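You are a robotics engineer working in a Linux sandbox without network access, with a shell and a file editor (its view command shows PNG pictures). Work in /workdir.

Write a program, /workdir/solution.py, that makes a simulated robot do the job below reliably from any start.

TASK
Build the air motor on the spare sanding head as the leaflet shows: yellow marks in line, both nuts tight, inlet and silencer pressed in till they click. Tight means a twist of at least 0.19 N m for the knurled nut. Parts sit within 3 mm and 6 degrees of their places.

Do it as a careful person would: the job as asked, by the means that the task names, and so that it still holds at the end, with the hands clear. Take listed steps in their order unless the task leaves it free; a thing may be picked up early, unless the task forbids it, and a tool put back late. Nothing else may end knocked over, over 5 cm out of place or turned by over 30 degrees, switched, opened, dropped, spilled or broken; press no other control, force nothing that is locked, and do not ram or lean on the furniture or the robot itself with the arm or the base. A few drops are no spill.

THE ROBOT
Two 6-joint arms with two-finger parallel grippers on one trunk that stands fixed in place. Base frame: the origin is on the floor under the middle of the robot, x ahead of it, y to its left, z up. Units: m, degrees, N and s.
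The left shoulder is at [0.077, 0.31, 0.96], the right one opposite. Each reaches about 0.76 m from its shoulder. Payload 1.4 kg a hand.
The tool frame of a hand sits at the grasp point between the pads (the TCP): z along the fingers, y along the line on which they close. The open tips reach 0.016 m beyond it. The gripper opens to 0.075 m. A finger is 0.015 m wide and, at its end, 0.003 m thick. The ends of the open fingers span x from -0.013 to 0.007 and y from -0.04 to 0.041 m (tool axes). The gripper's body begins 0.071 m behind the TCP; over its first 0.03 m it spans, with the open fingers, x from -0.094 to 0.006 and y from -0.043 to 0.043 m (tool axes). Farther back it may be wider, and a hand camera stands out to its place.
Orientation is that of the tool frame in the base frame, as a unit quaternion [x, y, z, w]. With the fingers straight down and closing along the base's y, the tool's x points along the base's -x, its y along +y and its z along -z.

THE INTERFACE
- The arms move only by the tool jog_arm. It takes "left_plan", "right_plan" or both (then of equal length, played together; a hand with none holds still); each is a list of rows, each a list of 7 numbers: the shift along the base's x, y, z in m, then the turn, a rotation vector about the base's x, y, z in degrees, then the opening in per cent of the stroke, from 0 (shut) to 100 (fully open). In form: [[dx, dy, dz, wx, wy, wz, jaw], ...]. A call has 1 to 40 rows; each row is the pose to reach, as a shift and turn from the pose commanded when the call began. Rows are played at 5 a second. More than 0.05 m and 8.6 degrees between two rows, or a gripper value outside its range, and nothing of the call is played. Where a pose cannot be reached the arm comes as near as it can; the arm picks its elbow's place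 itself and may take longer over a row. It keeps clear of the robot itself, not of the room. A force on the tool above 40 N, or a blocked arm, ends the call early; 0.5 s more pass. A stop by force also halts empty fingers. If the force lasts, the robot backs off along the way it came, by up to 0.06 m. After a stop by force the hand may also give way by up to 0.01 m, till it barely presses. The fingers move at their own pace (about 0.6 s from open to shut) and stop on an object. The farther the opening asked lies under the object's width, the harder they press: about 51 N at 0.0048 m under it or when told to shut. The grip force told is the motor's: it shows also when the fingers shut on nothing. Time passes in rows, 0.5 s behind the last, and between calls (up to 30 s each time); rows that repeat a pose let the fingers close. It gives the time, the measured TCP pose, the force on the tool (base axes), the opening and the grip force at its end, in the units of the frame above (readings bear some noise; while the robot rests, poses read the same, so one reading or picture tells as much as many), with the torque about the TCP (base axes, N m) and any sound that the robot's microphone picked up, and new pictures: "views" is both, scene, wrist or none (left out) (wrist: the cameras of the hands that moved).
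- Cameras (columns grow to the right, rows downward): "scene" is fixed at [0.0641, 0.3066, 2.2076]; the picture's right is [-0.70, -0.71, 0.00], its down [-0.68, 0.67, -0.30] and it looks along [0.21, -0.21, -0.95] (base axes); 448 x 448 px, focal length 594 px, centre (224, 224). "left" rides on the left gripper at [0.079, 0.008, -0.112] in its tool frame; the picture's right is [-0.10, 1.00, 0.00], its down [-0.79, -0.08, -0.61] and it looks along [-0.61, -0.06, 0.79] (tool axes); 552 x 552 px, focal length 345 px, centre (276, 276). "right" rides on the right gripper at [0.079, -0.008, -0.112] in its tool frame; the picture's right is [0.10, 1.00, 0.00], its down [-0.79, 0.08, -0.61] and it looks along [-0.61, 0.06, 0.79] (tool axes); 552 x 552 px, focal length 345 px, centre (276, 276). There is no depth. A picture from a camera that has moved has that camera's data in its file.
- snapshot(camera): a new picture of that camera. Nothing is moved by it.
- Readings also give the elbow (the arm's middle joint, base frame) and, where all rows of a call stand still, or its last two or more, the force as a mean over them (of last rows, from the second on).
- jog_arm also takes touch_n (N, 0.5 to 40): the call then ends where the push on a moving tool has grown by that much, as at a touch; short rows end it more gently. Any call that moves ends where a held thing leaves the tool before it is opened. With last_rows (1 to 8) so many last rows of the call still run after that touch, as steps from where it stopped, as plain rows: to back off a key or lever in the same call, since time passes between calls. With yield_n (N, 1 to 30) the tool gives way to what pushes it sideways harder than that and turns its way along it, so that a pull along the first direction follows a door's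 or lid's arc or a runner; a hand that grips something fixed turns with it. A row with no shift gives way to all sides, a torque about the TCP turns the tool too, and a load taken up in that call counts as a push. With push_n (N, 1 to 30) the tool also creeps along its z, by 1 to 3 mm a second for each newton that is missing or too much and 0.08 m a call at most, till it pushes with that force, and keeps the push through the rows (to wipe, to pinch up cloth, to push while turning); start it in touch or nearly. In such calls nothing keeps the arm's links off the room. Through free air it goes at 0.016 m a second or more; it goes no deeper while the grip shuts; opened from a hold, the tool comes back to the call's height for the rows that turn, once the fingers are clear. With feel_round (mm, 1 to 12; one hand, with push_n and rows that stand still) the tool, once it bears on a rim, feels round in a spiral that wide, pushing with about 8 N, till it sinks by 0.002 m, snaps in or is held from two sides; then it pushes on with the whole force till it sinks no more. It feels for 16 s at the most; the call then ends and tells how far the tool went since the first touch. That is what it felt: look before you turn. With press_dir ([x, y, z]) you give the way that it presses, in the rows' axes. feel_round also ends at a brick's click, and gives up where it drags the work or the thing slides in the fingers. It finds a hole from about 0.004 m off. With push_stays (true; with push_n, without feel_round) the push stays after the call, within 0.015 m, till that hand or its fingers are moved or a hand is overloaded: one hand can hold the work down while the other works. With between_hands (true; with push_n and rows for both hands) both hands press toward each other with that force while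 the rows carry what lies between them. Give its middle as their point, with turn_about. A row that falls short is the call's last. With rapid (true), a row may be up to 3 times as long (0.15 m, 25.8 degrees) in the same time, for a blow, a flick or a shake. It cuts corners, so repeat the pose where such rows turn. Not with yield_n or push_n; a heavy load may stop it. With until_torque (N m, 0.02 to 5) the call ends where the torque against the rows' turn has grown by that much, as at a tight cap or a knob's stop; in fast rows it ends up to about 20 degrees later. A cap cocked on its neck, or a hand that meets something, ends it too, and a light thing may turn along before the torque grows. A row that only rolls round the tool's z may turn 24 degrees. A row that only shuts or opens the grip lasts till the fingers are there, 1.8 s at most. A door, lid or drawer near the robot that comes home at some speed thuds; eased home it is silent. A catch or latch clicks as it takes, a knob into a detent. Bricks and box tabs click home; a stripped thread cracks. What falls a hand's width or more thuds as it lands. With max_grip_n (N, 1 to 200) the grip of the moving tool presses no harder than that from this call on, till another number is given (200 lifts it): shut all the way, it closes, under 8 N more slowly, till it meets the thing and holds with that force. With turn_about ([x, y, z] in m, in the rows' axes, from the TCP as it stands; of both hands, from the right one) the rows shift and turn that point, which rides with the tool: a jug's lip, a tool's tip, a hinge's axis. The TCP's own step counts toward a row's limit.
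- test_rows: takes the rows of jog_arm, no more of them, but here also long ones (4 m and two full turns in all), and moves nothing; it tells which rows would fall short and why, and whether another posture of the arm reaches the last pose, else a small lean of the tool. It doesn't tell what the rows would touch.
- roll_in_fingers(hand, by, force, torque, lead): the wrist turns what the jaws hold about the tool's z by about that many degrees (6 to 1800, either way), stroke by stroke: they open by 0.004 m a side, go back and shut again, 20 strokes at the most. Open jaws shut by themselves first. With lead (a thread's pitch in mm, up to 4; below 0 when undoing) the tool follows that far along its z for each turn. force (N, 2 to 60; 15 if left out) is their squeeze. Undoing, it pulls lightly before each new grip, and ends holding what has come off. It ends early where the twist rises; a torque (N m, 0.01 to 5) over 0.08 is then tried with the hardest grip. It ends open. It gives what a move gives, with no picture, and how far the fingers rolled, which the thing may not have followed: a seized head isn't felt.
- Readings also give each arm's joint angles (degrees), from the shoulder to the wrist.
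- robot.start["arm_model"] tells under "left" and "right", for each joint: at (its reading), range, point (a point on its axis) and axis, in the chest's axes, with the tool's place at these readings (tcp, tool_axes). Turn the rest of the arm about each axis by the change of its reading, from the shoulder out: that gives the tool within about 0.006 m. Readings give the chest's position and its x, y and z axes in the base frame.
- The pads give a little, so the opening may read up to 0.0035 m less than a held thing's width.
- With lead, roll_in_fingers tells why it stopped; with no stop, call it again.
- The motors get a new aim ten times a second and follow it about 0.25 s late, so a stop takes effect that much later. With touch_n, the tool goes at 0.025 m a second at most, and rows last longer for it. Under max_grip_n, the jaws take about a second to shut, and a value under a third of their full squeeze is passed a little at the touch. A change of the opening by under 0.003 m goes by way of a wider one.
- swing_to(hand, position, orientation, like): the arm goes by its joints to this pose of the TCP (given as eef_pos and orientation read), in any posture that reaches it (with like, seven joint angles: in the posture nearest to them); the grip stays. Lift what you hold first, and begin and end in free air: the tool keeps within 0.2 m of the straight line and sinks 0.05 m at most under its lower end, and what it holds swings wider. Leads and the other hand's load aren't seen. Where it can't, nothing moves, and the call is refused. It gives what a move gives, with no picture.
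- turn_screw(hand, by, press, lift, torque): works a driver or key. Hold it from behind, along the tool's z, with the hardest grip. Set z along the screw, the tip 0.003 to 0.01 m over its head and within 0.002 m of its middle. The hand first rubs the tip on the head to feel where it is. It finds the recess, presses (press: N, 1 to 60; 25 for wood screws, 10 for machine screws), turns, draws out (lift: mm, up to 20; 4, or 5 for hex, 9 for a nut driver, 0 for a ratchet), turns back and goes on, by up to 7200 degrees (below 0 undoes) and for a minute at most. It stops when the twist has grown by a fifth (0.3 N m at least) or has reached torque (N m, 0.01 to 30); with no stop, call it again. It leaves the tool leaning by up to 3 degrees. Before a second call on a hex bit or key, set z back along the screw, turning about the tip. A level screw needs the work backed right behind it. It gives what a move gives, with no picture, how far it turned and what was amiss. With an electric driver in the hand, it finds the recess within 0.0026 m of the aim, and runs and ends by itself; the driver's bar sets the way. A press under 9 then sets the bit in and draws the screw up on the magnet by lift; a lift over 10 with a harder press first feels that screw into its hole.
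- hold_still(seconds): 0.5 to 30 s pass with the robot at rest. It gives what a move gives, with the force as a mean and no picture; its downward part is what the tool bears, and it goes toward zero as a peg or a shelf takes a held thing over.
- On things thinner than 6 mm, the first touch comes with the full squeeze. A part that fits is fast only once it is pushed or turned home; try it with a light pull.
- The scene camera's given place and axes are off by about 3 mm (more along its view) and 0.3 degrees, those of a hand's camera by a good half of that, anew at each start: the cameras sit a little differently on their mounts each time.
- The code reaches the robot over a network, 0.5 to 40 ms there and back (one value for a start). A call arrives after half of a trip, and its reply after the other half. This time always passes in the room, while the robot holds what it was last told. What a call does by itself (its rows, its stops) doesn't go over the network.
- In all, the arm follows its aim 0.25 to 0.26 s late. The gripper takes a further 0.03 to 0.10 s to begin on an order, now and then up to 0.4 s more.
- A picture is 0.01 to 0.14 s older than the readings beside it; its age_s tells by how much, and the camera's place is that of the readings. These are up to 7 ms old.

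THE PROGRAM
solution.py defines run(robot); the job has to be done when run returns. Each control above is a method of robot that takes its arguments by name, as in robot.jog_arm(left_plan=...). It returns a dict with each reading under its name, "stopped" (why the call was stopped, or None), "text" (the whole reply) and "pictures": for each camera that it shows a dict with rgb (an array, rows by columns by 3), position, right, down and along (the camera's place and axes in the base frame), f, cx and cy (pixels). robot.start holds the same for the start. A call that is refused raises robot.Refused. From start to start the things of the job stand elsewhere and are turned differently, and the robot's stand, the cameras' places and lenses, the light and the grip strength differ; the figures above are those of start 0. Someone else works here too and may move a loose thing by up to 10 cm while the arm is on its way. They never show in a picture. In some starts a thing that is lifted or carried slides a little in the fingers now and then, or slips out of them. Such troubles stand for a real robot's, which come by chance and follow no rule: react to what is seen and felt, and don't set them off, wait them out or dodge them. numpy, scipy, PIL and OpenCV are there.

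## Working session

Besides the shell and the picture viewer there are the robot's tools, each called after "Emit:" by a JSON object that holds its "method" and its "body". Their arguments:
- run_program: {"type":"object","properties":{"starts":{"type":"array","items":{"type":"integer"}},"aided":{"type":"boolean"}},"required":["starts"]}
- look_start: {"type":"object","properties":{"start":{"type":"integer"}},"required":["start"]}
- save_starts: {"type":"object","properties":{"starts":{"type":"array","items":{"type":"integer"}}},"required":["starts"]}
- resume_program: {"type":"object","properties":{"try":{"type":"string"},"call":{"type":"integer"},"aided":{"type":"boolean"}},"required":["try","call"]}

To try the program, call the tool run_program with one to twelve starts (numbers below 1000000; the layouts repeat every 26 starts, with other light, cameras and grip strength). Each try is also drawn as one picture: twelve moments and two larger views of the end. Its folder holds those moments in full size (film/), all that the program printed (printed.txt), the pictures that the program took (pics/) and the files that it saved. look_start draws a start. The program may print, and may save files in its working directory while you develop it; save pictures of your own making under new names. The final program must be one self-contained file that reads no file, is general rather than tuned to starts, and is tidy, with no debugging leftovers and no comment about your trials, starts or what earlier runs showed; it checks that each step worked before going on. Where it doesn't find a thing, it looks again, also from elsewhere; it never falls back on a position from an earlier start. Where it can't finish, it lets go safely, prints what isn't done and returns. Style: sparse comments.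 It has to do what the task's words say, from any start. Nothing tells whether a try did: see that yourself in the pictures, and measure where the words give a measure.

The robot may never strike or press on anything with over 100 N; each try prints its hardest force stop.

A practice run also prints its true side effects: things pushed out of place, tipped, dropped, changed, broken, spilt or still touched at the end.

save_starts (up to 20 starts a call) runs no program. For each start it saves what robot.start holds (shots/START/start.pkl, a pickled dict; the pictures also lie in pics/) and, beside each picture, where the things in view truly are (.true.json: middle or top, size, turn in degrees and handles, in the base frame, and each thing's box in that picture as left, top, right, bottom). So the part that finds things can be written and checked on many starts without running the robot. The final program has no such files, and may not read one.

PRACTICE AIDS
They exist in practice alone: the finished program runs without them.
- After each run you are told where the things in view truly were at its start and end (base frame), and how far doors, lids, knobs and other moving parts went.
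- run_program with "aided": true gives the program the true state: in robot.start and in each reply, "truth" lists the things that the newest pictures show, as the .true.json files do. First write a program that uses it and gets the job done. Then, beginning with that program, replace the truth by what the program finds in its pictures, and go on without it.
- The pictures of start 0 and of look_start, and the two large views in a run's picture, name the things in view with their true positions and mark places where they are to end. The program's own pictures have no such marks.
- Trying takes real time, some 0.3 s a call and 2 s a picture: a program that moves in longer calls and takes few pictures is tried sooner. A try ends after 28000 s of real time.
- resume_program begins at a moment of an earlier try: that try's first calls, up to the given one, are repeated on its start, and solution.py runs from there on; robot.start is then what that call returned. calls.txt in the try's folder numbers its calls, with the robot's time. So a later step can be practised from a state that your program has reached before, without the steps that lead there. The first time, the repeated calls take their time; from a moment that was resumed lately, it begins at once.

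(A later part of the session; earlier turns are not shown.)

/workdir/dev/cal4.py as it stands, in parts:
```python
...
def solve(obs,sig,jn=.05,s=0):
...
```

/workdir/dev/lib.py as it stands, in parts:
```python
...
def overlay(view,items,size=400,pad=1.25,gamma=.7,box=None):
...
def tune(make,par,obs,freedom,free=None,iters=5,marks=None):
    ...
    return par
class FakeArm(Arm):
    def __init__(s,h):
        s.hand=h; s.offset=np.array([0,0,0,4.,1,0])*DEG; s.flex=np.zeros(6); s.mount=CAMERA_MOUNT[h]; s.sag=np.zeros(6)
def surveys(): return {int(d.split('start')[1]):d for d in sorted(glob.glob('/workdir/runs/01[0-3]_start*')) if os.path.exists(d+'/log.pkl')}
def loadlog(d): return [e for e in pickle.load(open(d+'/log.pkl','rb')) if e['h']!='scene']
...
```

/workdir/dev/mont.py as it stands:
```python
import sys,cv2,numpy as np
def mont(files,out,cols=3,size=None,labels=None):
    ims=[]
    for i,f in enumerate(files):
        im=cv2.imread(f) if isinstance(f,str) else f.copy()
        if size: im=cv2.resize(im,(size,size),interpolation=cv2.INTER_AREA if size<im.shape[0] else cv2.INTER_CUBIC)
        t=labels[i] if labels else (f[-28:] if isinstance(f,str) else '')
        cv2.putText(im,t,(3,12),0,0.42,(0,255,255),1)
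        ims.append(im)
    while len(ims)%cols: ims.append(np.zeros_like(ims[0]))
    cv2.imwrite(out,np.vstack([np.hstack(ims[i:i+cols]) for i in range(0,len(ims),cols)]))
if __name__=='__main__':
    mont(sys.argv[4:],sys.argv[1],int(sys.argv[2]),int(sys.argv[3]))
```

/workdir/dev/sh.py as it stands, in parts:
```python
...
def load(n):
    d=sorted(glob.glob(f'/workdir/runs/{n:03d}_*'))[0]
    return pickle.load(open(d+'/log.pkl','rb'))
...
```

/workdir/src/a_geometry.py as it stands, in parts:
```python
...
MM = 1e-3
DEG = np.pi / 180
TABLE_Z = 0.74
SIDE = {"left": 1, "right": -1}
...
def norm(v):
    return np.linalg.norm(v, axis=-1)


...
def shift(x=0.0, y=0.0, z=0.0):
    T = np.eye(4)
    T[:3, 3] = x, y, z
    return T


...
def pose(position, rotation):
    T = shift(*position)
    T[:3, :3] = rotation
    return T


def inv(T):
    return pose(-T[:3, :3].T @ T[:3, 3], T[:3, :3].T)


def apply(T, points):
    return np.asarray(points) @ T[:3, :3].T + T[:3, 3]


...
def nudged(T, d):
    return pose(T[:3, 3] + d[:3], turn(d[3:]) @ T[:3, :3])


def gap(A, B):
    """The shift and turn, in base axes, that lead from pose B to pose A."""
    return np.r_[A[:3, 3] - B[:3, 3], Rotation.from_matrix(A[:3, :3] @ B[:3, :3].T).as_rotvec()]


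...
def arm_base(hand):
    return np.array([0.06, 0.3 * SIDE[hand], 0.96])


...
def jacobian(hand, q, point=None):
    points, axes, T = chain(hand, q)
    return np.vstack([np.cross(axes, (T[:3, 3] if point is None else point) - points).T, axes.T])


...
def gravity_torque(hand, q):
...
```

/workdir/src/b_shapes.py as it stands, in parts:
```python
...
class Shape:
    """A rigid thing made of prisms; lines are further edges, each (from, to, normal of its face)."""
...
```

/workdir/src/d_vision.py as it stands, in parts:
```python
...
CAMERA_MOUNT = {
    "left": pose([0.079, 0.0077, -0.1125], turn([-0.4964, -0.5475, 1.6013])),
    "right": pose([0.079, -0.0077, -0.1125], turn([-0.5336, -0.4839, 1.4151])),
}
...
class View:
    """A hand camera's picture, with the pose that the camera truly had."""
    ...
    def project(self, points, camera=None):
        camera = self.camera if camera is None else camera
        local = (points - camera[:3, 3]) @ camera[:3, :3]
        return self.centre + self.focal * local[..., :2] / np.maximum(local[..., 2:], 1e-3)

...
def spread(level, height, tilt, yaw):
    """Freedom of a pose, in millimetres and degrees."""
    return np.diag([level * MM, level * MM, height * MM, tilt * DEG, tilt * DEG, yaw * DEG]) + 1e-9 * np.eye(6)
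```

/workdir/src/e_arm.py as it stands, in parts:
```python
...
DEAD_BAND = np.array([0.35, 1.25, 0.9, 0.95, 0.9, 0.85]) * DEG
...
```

Emit:
{"method": "run_program", "body": {"starts": [0,4], "aided": true}}

```text
start 0: the program ran to its end; ended at 290 s after 222 calls; force stops 0; side effects: none; picture: runs/012_start0/film.png
truly, at the start (base frame, m): ball bearing middle [0.325, 0.25, 0.744], turned 60.0 degrees; ball bearing middle [0.341, -0.276, 0.744], turned 29.0 degrees; motor shaft middle [0.584, 0.328, 0.781], turned -85.0 degrees; end plate middle [0.417, 0.172, 0.745], turned -73.0 degrees; end plate middle [0.344, -0.154, 0.745], turned 108.0 degrees; rotor middle [0.323, 0.118, 0.755], turned 43.0 degrees; motor cylinder middle [0.311, 0.011, 0.755], turned 138.0 degrees; vane middle [0.476, 0.368, 0.761], turned -85.0 degrees; vane middle [0.508, 0.371, 0.761], turned -85.0 degrees; vane middle [0.54, 0.373, 0.761], turned -85.0 degrees; vane middle [0.572, 0.376, 0.761], turned -85.0 degrees; vane middle [0.603, 0.379, 0.761], turned -85.0 degrees; motor cover middle [0.349, -0.378, 0.754], turned -173.0 degrees; washer middle [0.456, -0.304, 0.757], turned -86.0 degrees; washer middle [0.459, -0.348, 0.757], turned -86.0 degrees; knurled nut middle [0.514, -0.471, 0.749], turned 106.0 degrees
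truly, at the end (base frame, m): ball bearing middle [0.325, 0.25, 0.744], turned 60.0 degrees; ball bearing middle [0.341, -0.276, 0.744], turned 29.0 degrees; motor shaft middle [0.584, 0.328, 0.781], turned -85.0 degrees; end plate middle [0.417, 0.172, 0.745], turned -73.0 degrees; end plate middle [0.344, -0.154, 0.745], turned 108.0 degrees; rotor middle [0.323, 0.118, 0.755], turned 43.0 degrees; motor cylinder middle [0.311, 0.011, 0.755], turned 138.0 degrees; vane middle [0.476, 0.368, 0.761], turned -85.0 degrees; vane middle [0.508, 0.371, 0.761], turned -85.0 degrees; vane middle [0.54, 0.373, 0.761], turned -85.0 degrees; vane middle [0.572, 0.376, 0.761], turned -85.0 degrees; vane middle [0.603, 0.379, 0.761], turned -85.0 degrees; motor cover middle [0.349, -0.378, 0.754], turned -173.0 degrees; washer middle [0.456, -0.304, 0.757], turned -86.0 degrees; washer middle [0.459, -0.348, 0.757], turned -86.0 degrees; knurled nut middle [0.514, -0.471, 0.749], turned 106.0 degrees

start 4: the program ran to its end; ended at 287 s after 222 calls; force stops 0; side effects: none; picture: runs/012_start4/film.png
truly, at the start (base frame, m): ball bearing middle [0.377, 0.055, 0.744], turned -160.0 degrees; ball bearing middle [0.385, -0.131, 0.744], turned -114.0 degrees; motor shaft middle [0.63, 0.247, 0.781], turned -62.0 degrees; end plate middle [0.378, 0.269, 0.745], turned 25.0 degrees; end plate middle [0.499, -0.216, 0.745], turned -103.0 degrees; rotor middle [0.431, 0.172, 0.755], turned -177.0 degrees; motor cylinder middle [0.555, 0.492, 0.755], turned -172.0 degrees; vane middle [0.515, 0.242, 0.761], turned -62.0 degrees; vane middle [0.544, 0.257, 0.761], turned -62.0 degrees; vane middle [0.572, 0.272, 0.761], turned -62.0 degrees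; vane middle [0.6, 0.287, 0.761], turned -62.0 degrees; vane middle [0.628, 0.302, 0.761], turned -62.0 degrees; motor cover middle [0.395, -0.298, 0.754], turned -180.0 degrees; knurled nut middle [0.372, -0.038, 0.749], turned 4.0 degrees; knurled nut middle [0.742, -0.328, 0.749], turned -135.0 degrees; air inlet middle [0.473, -0.206, 0.772], turned 147.0 degrees
truly, at the end (base frame, m): ball bearing middle [0.377, 0.055, 0.744], turned -160.0 degrees; ball bearing middle [0.385, -0.131, 0.744], turned -114.0 degrees; motor shaft middle [0.63, 0.247, 0.781], turned -62.0 degrees; end plate middle [0.378, 0.269, 0.745], turned 25.0 degrees; end plate middle [0.499, -0.216, 0.745], turned -103.0 degrees; rotor middle [0.431, 0.172, 0.755], turned -177.0 degrees; motor cylinder middle [0.555, 0.492, 0.755], turned -172.0 degrees; vane middle [0.515, 0.242, 0.761], turned -62.0 degrees; vane middle [0.544, 0.257, 0.761], turned -62.0 degrees; vane middle [0.572, 0.272, 0.761], turned -62.0 degrees; vane middle [0.6, 0.287, 0.761], turned -62.0 degrees; vane middle [0.628, 0.302, 0.761], turned -62.0 degrees; motor cover middle [0.395, -0.298, 0.754], turned -180.0 degrees; washer middle [0.615, -0.223, 0.757], turned -77.0 degrees; washer middle [0.625, -0.266, 0.757], turned -77.0 degrees; knurled nut middle [0.372, -0.038, 0.749], turned 4.0 degrees
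```

```bash
cd /workdir && cat > dev/t.py <<'E'
from lib import *
L={(s,h):[e for e in pickle.load(open(f'runs/012_start{s}/fr.pkl','rb')) if e['h']==h] for s in (0,4) for h in SIDE}
for name in ('fast','ramp','ease'):
    for k,l in L.items():
        E=np.array([(e['cmds'][-1]-e['reading'])/DEG for e in l if e['tag']==name])[1:]; print(name,k,E.mean(0).round(2),E.std(0).round(2))
for n in (1,2,6):
  for js,j in (([0,1,3],0),([0,1,3],1),([4,2],2),([0,1,3],3),([5,3],3),([4,2],4),([5,3],5)):
    out=[]
    for A in sorted({e['A'] for e in L[0,'left'] if e.get('n')==n}):
        m=[]
        for k,l in L.items():
            for e in l:
                if e.get('n')==n and e['js']==js and e['A']==A:
                    J=jacobian(e['h'],e['reading'])[:3][:,js]; m.append(e['s']*np.linalg.lstsq(J,e['pos']-e['before'][2],rcond=None)[0][js.index(j)]/DEG)
        m=np.array(m).reshape(4,2,2); out.append(f'{A}:{m[:,0].mean():.2f}/{m[:,1].mean():.2f}±{m.std((0,2)).mean():.2f}')
    print('n',n,'q',j+1,*out)
E
python3 dev/t.py
```

```text
fast (0, 'left') [ 0.33  1.23  0.52 -0.74  0.88  0.79] [0.16 0.14 0.31 0.25 0.18 0.16]
fast (0, 'right') [ 0.26  1.24  0.55 -0.88  0.89  0.95] [0.12 0.19 0.25 0.2  0.12 0.13]
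fast (4, 'left') [ 0.26  1.06  0.82 -0.85  0.86  0.87] [0.08 0.15 0.3  0.16 0.14 0.11]
fast (4, 'right') [ 0.29  0.99  0.99 -1.09  0.64  0.78] [0.13 0.17 0.15 0.15 0.09 0.11]
ramp (0, 'left') [ 0.22  1.31  0.61 -0.76  0.84  0.83] [0.12 0.16 0.17 0.13 0.11 0.07]
ramp (0, 'right') [ 0.42  1.26  0.64 -0.72  0.74  0.8 ] [0.12 0.19 0.33 0.22 0.12 0.14]
ramp (4, 'left') [ 0.36  1.24  0.74 -0.77  0.76  0.85] [0.12 0.11 0.17 0.15 0.08 0.12]
ramp (4, 'right') [ 0.29  1.28  0.77 -0.84  0.67  0.77] [0.1  0.09 0.15 0.15 0.08 0.08]
ease (0, 'left') [ 0.35  1.22  0.72 -0.84  0.84  0.8 ] [0.11 0.13 0.2  0.19 0.16 0.14]
ease (0, 'right') [ 0.3   1.23  0.57 -0.71  0.92  0.9 ] [0.15 0.28 0.2  0.09 0.16 0.08]
ease (4, 'left') [ 0.4   1.19  0.8  -0.75  0.75  0.82] [0.14 0.11 0.14 0.14 0.08 0.14]
ease (4, 'right') [ 0.31  1.17  0.8  -0.94  0.69  0.74] [0.15 0.07 0.14 0.16 0.11 0.12]
n 1 q 1 0.9:-0.01/0.02±0.04 1.1:-0.00/0.01±0.04 1.3:-0.00/0.03±0.04 1.5:0.03/0.03±0.06 1.7:0.04/0.04±0.05 1.9:0.08/0.07±0.07 2.2:0.18/0.24±0.14
n 1 q 2 0.9:-0.00/0.00±0.02 1.1:0.01/0.01±0.02 1.3:0.01/0.01±0.02 1.5:0.03/0.01±0.03 1.7:0.08/0.01±0.05 1.9:0.20/0.02±0.06 2.2:0.39/0.09±0.10
n 1 q 3 0.9:0.01/0.01±0.02 1.1:0.10/0.00±0.09 1.3:0.13/-0.00±0.11 1.5:0.08/0.01±0.08 1.7:0.33/0.03±0.17 1.9:0.25/0.04±0.12 2.2:0.41/0.07±0.18
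n 1 q 4 0.9:0.01/0.01±0.02 1.1:0.08/0.01±0.06 1.3:0.06/0.07±0.07 1.5:0.16/0.05±0.09 1.7:0.19/0.20±0.10 1.9:0.40/0.19±0.18 2.2:0.51/0.39±0.12
n 1 q 4 0.9:0.01/0.01±0.01 1.1:0.01/0.02±0.03 1.3:0.06/0.04±0.06 1.5:0.06/0.09±0.05 1.7:0.14/0.16±0.08 1.9:0.22/0.25±0.14 2.2:0.30/0.28±0.15
n 1 q 5 0.9:-0.20/0.02±0.10 1.1:0.08/0.04±0.06 1.3:0.00/-0.00±0.09 1.5:0.03/0.01±0.10 1.7:0.12/0.07±0.11 1.9:0.16/0.16±0.14 2.2:0.17/0.17±0.13
n 1 q 6 0.9:0.05/-0.23±0.30 1.1:-0.08/0.04±0.24 1.3:0.20/0.10±0.26 1.5:-0.04/-0.03±0.26 1.7:0.26/-0.07±0.31 1.9:0.42/0.22±0.29 2.2:0.23/0.30±0.37
n 2 q 1 0.9:0.02/0.03±0.04 1.1:0.01/0.07±0.06 1.3:0.07/0.15±0.07 1.5:0.18/0.15±0.12 1.7:0.31/0.39±0.10
n 2 q 2 0.9:0.01/0.01±0.01 1.1:0.03/0.03±0.04 1.3:0.18/0.01±0.12 1.5:0.40/0.01±0.06 1.7:0.64/0.08±0.14
n 2 q 3 0.9:0.21/0.01±0.10 1.1:0.13/0.09±0.17 1.3:0.15/0.15±0.21 1.5:0.33/0.15±0.17 1.7:0.41/0.34±0.28
n 2 q 4 0.9:0.05/0.04±0.05 1.1:0.11/0.25±0.16 1.3:0.27/0.18±0.13 1.5:0.51/0.48±0.16 1.7:0.63/0.50±0.23
n 2 q 4 0.9:0.05/0.02±0.08 1.1:0.18/0.19±0.13 1.3:0.19/0.26±0.10 1.5:0.38/0.28±0.19 1.7:0.64/0.44±0.17
n 2 q 5 0.9:-0.18/0.00±0.08 1.1:0.01/0.01±0.08 1.3:0.14/0.19±0.19 1.5:0.27/0.15±0.21 1.7:0.36/0.34±0.15
n 2 q 6 0.9:0.26/-0.02±0.26 1.1:0.36/-0.22±0.34 1.3:-0.00/-0.05±0.22 1.5:0.05/0.03±0.20 1.7:0.56/0.30±0.40
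n 6 q 1 0.7:0.01/0.02±0.04 0.9:0.03/0.03±0.05 1.1:0.07/0.09±0.07 1.3:0.11/0.16±0.08
n 6 q 2 0.7:0.01/0.02±0.01 0.9:0.02/0.02±0.01 1.1:0.18/0.02±0.07 1.3:0.38/0.02±0.14
n 6 q 3 0.7:0.08/0.02±0.06 0.9:0.14/0.03±0.08 1.1:0.47/0.04±0.16 1.3:0.42/0.07±0.18
n 6 q 4 0.7:0.01/-0.00±0.02 0.9:0.11/0.08±0.09 1.1:0.38/0.35±0.24 1.3:0.41/0.28±0.19
n 6 q 4 0.7:0.05/0.02±0.05 0.9:0.05/0.04±0.08 1.1:0.23/0.22±0.14 1.3:0.29/0.34±0.21
n 6 q 5 0.7:-0.09/-0.01±0.08 0.9:-0.09/-0.02±0.10 1.1:0.12/0.08±0.15 1.3:0.20/0.35±0.16
n 6 q 6 0.7:0.16/0.04±0.24 0.9:0.02/0.18±0.16 1.1:-0.02/-0.11±0.22 1.3:0.32/0.09±0.40
```

```bash
cd /workdir
cat > dev/t.py <<'E'
from lib import *
ims=[]
for s in (0,5):
  log=loadlog(surveys()[s])
  for h in SIDE:
    es=[e for e in log if e['h']==h and e['reply'][h+'_width']>.07]
    p=dict(es[0]['p']); p['rgb']=np.max([e['p']['rgb'] for e in es],0); v=View(p,CAMERA_MOUNT[h],None,0)
    for sy in (1,-1):
        pts=np.array([[6,0,-14],[6,0,16],[6,3,16],[6,7,0],[6,13,-20],[6,0,16],[-6,0,16],[-36,0,-14]])+[0,37.5,0]; pts=pts*[1,sy,1]
        sh=Shape([],2,[(pts[i],pts[i+1],[1,0,0]) for i in (0,1,2,3,5,6)])
        c=v.project(np.array([-.003,sy*.039,.006])); ims.append(overlay(v,[(sh,np.eye(4))],400,box=(*c,40),gamma=.5))
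mont(ims,'view/a.png',4)
E
python3 dev/t.py
```

```text
(no output)
```

View /workdir/view/a.png

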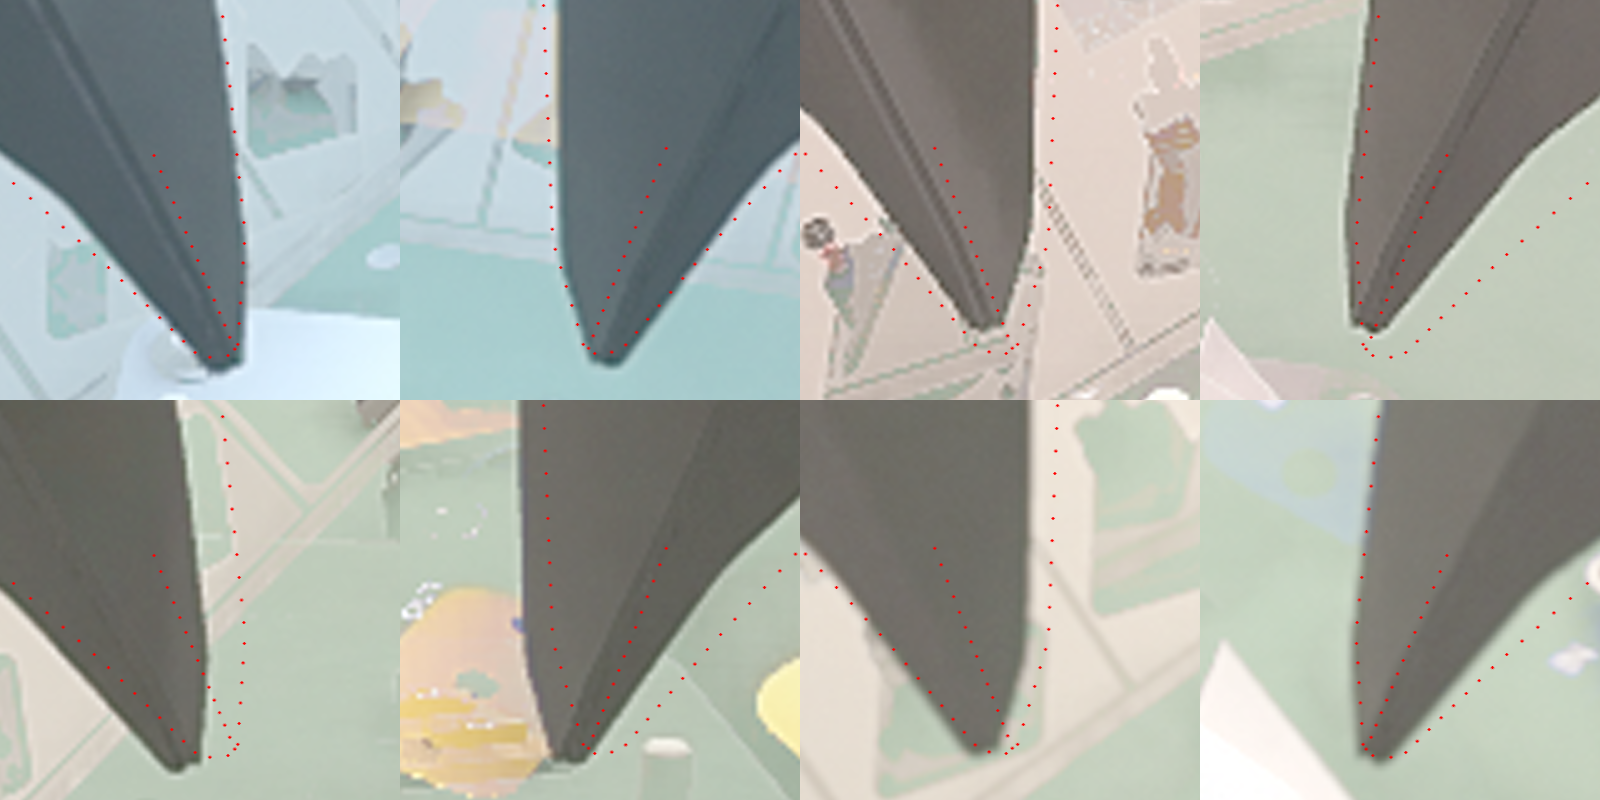

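```bash
cd /workdir && cat > src/e_arm.py <<'E'
# ---------------------------------------------------------------- arms

DEAD_BAND = np.array([0.35, 1.3, 0.9, 0.9, 0.85, 0.85]) * DEG
JOINT_LAG = np.array([0.17, 0.1, 0.05, 0.1, 0.15, 0.18]) * DEG
JOINT_STIFFNESS = np.array([80.0, 80.0, 80.0, 10.0, 10.0, 10.0])
FULL_OPENING = 0.075
HOME_LEVERS = jacobian("left", np.array([0, 0, 90, 90, 0, 0]) * DEG)[:3]

# An arm's errors: joint offsets, flex per N m, shift and tilt of its base, shift and turn of its camera.
USUAL_ERRORS = np.r_[np.array([0, 0.1, -0.3, 0.5, 0, 0, 0, 0.04, 0.12, 0.35, 1.4, 0]) * DEG,
                     0, 0, 0, 0, -0.7 * DEG, np.zeros(6)]
ERROR_SPREAD = np.r_[np.array([0.5, 0.25, 0.4, 3.5, 2, 3.5, 0, 0.01, 0.02, 0.08, 0.35, 0]) * DEG,
                     2.5 * MM, 2.5 * MM, MM, 0.35 * DEG, 0.3 * DEG, np.full(3, 1.6 * MM), np.full(3, 0.13 * DEG)]


class Arm:
    """One arm, driven in true joint angles: its reading errors and its friction are made up for."""

    def __init__(self, robot, hand):
        self.robot, self.hand = robot, hand
        self.set_errors(np.zeros(len(USUAL_ERRORS)))
        self.sightings, self.seen_mount = [], None
        self.sag, self.way = np.zeros(6), np.zeros(6)
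        self.force, self.force_point = np.zeros(3), np.zeros(3)
        self.opening, self.held = FULL_OPENING, None
        self.note(robot.start)
        self.command = self.reading.copy()

    def set_errors(self, x):
        self.errors, e = x, USUAL_ERRORS + ERROR_SPREAD * x
        self.offset, self.flex = e[:6], e[6:12]
        stand = shift(*arm_base(self.hand))
        self.base = nudged(stand, np.r_[e[12:15] - HOME_LEVERS @ self.offset, e[15:17], 0]) @ inv(stand)
        self.into_base = inv(self.base)
        self.mount = nudged(CAMERA_MOUNT[self.hand], e[17:])

    def forward(self, q):
        return self.base @ forward(self.hand, q)

    def inverse(self, T):
        return inverse(self.hand, self.into_base @ T)

    def note(self, reply):
        """Takes in a reply; the joint readings are sharpened with the finer position reading."""
        self.reply = reply
        side, j = SIDE[self.hand], np.array(reply[self.hand + "_joint angles"]) * DEG
        q = np.array([-side * j[0], j[1], j[3], j[4], side * (j[5] - np.pi / 2), side * j[6]])
        J = jacobian(self.hand, q)[:3]
        miss = np.array(reply[self.hand + "_eef_pos"]) - forward(self.hand, q)[:3, 3]
        self.reading = q + J.T @ np.linalg.solve(J @ J.T + 0.015 * np.eye(3), miss)
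        self.width = reply[self.hand + "_width"]

    def error(self, q):
        return self.offset + self.flex * gravity_torque(self.hand, q)

    def bias(self, q):
        """How far the command must lie from the joints to make up for sag and to exert the wanted force."""
        J = jacobian(self.hand, q, apply(forward(self.hand, q), self.force_point))
        return self.sag + self.force @ J[:3] / JOINT_STIFFNESS

    @property
    def strain(self):
        """What the motors pull with beyond that bias, in units of their friction."""
        return (self.command - self.bias(self.reading + self.offset) - self.reading) / DEAD_BAND

    @property
    def motor(self):
        """The readings less the play by which each link trails its motor."""
        return self.reading - JOINT_LAG * np.clip(self.strain, -1, 1)

    @property
    def q(self):
        return self.motor + self.error(self.reading + self.offset)

    @property
    def tool(self):
        return self.forward(self.q)

    def swing(self, q):
        self.command = q - self.error(q)
        T = forward(self.hand, self.command)
        self.note(self.robot.swing_to(hand=self.hand, position=T[:3, 3].tolist(),
                                      orientation=Rotation.from_matrix(T[:3, :3]).as_quat().tolist()))

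    def play(self, commands, openings=None, **options):
        """Plays joint commands as rows. Returns False if the robot stopped on the way."""
        openings = [self.opening] * len(commands) if openings is None else openings
        steps, last = [], self.command
        for command, opening in zip(commands, openings):
            command = np.clip(command, COMMAND_LOW, COMMAND_HIGH)
            d = gap(forward(self.hand, command), forward(self.hand, last))
            count = 1 + int(max(norm(d[:3]) / 0.046, norm(d[3:]) / (8 * DEG)))
            steps += [(last + (command - last) * (i + 1) / count, opening) for i in range(count)]
            last = command
        for first in range(0, len(steps), 40):
            part, origin, rows = steps[first:first + 40], forward(self.hand, self.command), []
            for command, opening in part:
                d = gap(forward(self.hand, command), origin)
                rows.append([*d[:3].tolist(), *(d[3:] / DEG).tolist(), float(np.clip(100 * opening / FULL_OPENING, 0, 100))])
            self.note(self.robot.jog_arm(**{self.hand + "_plan": rows}, **options))
            self.command, self.opening = part[-1]
            if self.reply["stopped"]:
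                self.command = self.reading.copy()
                return False
        return True

    def commands_for(self, path):
        """Commands that lead each joint by its friction, so that the arm itself runs along the path."""
        commands, last = [], self.q
        for q in path:
            self.way = np.clip(self.way + (q - last) / (0.12 * DEG), -1, 1)
            commands.append(q - self.error(q) + self.bias(q) + self.way * (DEAD_BAND + JOINT_LAG))
            last = q
        return commands

    def follow(self, path, learn=False, **options):
        begin, commands = self.q, self.commands_for(path)
        first_way = np.clip((path[0] - begin) / (0.12 * DEG), -1, 1)
        taut = self.reading + self.bias(begin) + 0.8 * first_way * DEAD_BAND
        done = self.play([taut] + commands + commands[-1:], **options)
        if done and learn:
            moved = np.abs(path[-1] - ([begin] + list(path))[-min(4, len(path) + 1)]) > 1.5 * DEG
            self.sag += 0.4 * moved * np.clip(path[-1] - self.q, -2 * DEG, 2 * DEG)
        return done

    def joint_path(self, start, goal, step=0.04):
        count = 1
        while True:
            path = [start + (goal - start) * i / count for i in range(count + 1)]
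            poses = [forward(self.hand, q) for q in path]
            gaps = np.array([gap(a, b) for a, b in zip(poses[1:], poses)])
            excess = max(norm(gaps[:, :3]).max() / step, norm(gaps[:, 3:]).max() / (7.5 * DEG))
            if excess <= 1:
                return path[1:]
            count = max(count + 1, int(count * excess))

    def line_path(self, start, goal, step):
        d = gap(goal, start)
        count = 1 + int(max(norm(d[:3]) / step, norm(d[3:]) / (6 * DEG)))
        return [self.inverse(nudged(start, d * (i + 1) / count)) for i in range(count)]

    def view(self):
        view = View(self.robot.snapshot(camera=self.hand)["pictures"][self.hand], self.tool @ self.mount, self.mount, self.width)
        view.arm, view.motor, view.opening = self, self.motor, self.width
        return view

    def camera_at(self, motor):
        return self.forward(motor + self.error(motor + self.offset)) @ self.mount

    def calibrate(self, head, head_spread):
        """Fits the arm's errors to its sightings of the head. Returns the head's pose."""
        weights = []
        for motor, _, covariance in self.sightings:
            J = jacobian(self.hand, motor, head[:3, 3])
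            weights.append(np.linalg.cholesky(np.linalg.inv(2 * covariance + (0.06 * DEG) ** 2 * J @ J.T)).T)

        def misses(x):
            self.set_errors(x[6:])
            place = nudged(head, head_spread @ x[:6])
            rows = [w @ gap(self.camera_at(motor) @ seen, place) for w, (motor, seen, _) in zip(weights, self.sightings)]
            if self.seen_mount is not None:
                rows.append(np.r_[(self.mount @ inv(self.seen_mount))[:3, 3] / (0.15 * MM), 0, 0, 0])
            return np.array(rows)

        x = np.r_[np.zeros(6), self.errors]
        for tolerance in (100, 20, 6, 6):
            r = misses(x)
            trust = 1 / np.sqrt(1 + (norm(r)[:, None] / tolerance) ** 2)
            J = np.array([((misses(x + 1e-4 * e) - r) * trust).ravel() / 1e-4 for e in np.eye(len(x))])
            x = x - np.linalg.solve(J @ J.T + np.eye(len(x)), J @ (r * trust).ravel() + x)
        self.misfit = np.median(norm(misses(x)))
        return nudged(head, head_spread @ x[:6])
E
python3 - <<'E'
import pickle
s=pickle.load(open('/workdir/shots/0/start.pkl','rb'))
for h in ('left','right'):
    m=s['arm_model'][h]; print([ (j['range']) for j in (m['joints'] if 'joints' in m else m) ])
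E
python3 - <<'E'
s=open('/workdir/dev/lib.py').read()
a=s.index('class FakeArm'); b=s.index('def surveys')
s=s[:a]+'''class FakeRobot:
    def __init__(s,reply): s.start=reply
    def snapshot(s,camera): return {'pictures':{camera:s.pic}}
def logview(a,e):
    a.note(e['reply']); a.command,a.sag=e['command'],e['sag']; a.robot.pic=e['p']; v=a.view(); v.tag=e['tag']; return v
U=np.r_[[MM]*3,[DEG]*3]
'''+s[b:]
open('/workdir/dev/lib.py','w').write(s)
E
cat > dev/g4.py <<'E'
from lib import *
from scipy.optimize import least_squares
D=pickle.load(open('dev/cal3.pkl','rb')); HEADS=pickle.load(open('dev/heads.pkl','rb')); obs=[]
for s,d in surveys().items():
    log=loadlog(d); H=shift(.48,0,TABLE_Z); sp=spread(100,0,0,3)
    for h in SIDE:
        a=Arm(FakeRobot(log[0]['reply']),h)
        for o in D[s]:
            if o['h']==h: a.reading,a.command,a.sag=o['reading'],o['command'],o['sag']; a.sightings.append((a.motor,o['rel'],o['cov']))
        H=a.calibrate(H,sp); sp=spread(0,0,0,0)
        if h=='right': print(s,(gap(H,HEADS[s%26])/U).round(1)[[0,1,5]],round(a.misfit,1),end='; ')
        es=[e for e in log if e['h']==h and e['reply'][h+'_width']>.07]
        p=dict(es[0]['p']); p['rgb']=np.max([e['p']['rgb'] for e in es],0); obs.append([[View(p,a.mount,None,0)],np.eye(4)])
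def make(t1,t0,zt,y0,xd,xe,xf):
    P=np.array([[6,t1,-8],[6,t0,zt-1.5],[6,y0,zt],[6,y0+2,zt],[2,y0,zt],[xd,y0,zt],[xe,y0,zt-4],[xf,y0,-14]])+[0,37.5,0]
    return Shape([],1.01,[(P[i]*[1,s,1],P[i+1]*[1,s,1],[1,0,0]) for i in (0,2,4,6) for s in (1,-1)])
par=dict(t1=8.5,t0=3,zt=16,y0=0,xd=-6,xe=-10,xf=-36)
for it in range(3):
    par=tune(make,par,obs,spread(1.5,1.5,.05,.05),free=['t1','t0','xe','xf'],iters=4)
    G=np.array([gap(o[2],o[1])/U for o in obs]); print(G.mean(0).round(2),G.std(0).round(2))
ims=[overlay(o[0][0],[(make(**par),o[2])],400,box=(*o[0][0].project(np.array([-.003,sy*.039,.006])),40),gamma=.5) for o in obs[2:4] for sy in (1,-1)]
mont(ims,'view/a.png',4)
E
sed -i 's/^JOINT_LOW = .*/COMMAND_LOW = np.array([-105, -40, 24, -87, -86, -117]) * DEG\nCOMMAND_HIGH = np.array([103, 116, 163, 86, 85, 116]) * DEG\n&/' src/a_geometry.py; python3 dev/g4.py
```

```text
4 [-1.6 -1.2  0.2] 3.2; 0 [0.5 0.2 0.1] 3.0; 1 [-1.   0.7 -0.1] 1.3; 10 [-3.8  1.5 -0.6] 2.2; 11 [ 4.5 -0.1  0.5] 1.4; 12 [0.7 1.2 0.3] 1.6; 2 [-4.  -1.1 -0.3] 3.3; 29 [2.3 1.3 0.5] 2.3; 5 [ 0.8 -0.2  0.2] 1.8; 6 [4.8 1.8 1. ] 1.8; 7 [ 1.  -2.   0.6] 2.9; 8 [-0.8  0.8  0.3] 1.9; 9 [-1.   0.3  0.2] 1.4; {'t1': 7.66, 't0': 3.34, 'zt': 16.0, 'y0': 0.0, 'xd': -6.0, 'xe': -9.12, 'xf': -28.02} support [0.56 0.95]
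[ 0.79 -0.03 -1.29  0.    0.   -0.  ] [0.51 0.28 0.8  0.   0.   0.  ]
{'t1': 6.83, 't0': 2.82, 'zt': 16.0, 'y0': 0.0, 'xd': -6.0, 'xe': -9.43, 'xf': -28.23} support [0.98 0.99]
[-0.55 -0.05 -1.12  0.   -0.   -0.  ] [0.48 0.34 0.85 0.   0.   0.  ]
{'t1': 6.84, 't0': 2.83, 'zt': 16.0, 'y0': 0.0, 'xd': -6.0, 'xe': -9.41, 'xf': -28.2} support [0.97 0.99]
[-0.54 -0.05 -1.13  0.   -0.   -0.  ] [0.48 0.34 0.85 0.   0.   0.  ]Traceback (most recent call last):
  File "<stdin>", line 4, in <module>
TypeError: string indices must be integers, not 'str'
```

View /workdir/view/a.png

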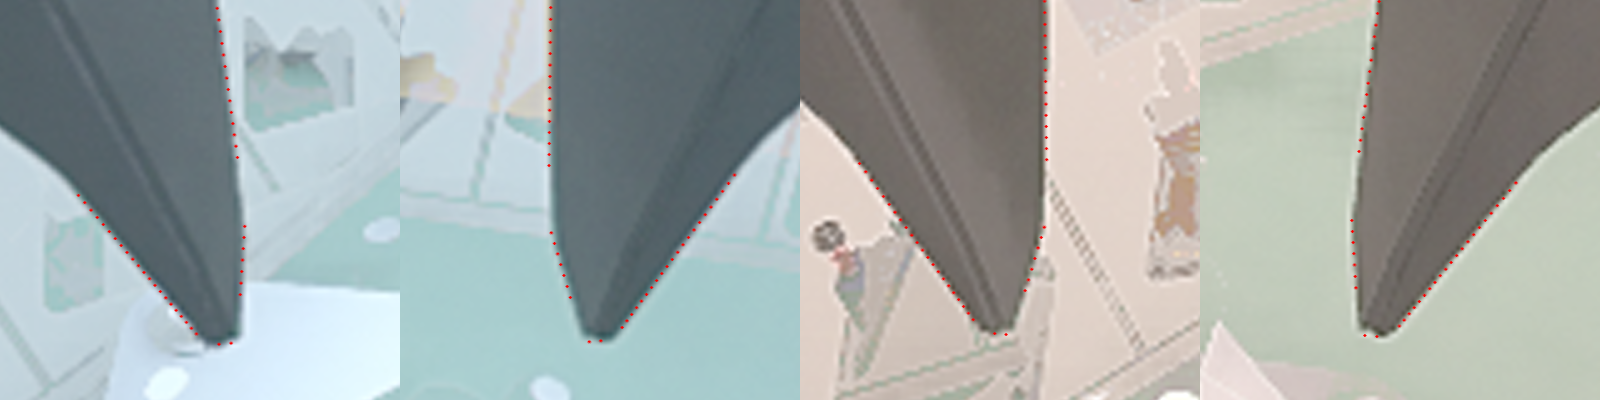

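```bash
cd /workdir
ls runs/009_start26/pics/*.png | tr '\n' ' ' | sed 's#runs/009_start26/pics/##g'; python3 dev/mont.py view/a.png 4 400 $(ls runs/009_start26/pics/*.png | grep -v 000_ | grep -v scene | head -12)
```

```text
000_left.png 000_right.png 000_scene.png 003_right.png 006_left.png 007_right.png 009_left.png 011_right.png 013_left.png 014_right.png 016_left.png 018_right.png 020_left.png 022_right.png 024_left.png 025_right.png 027_left.png 028_right.png 031_left.png 032_right.png 034_left.png 035_right.png 038_left.png 039_right.png 040_right.png 043_right.png 044_scene.png 046_right.png 047_scene.png 049_right.png 050_scene.png 
```

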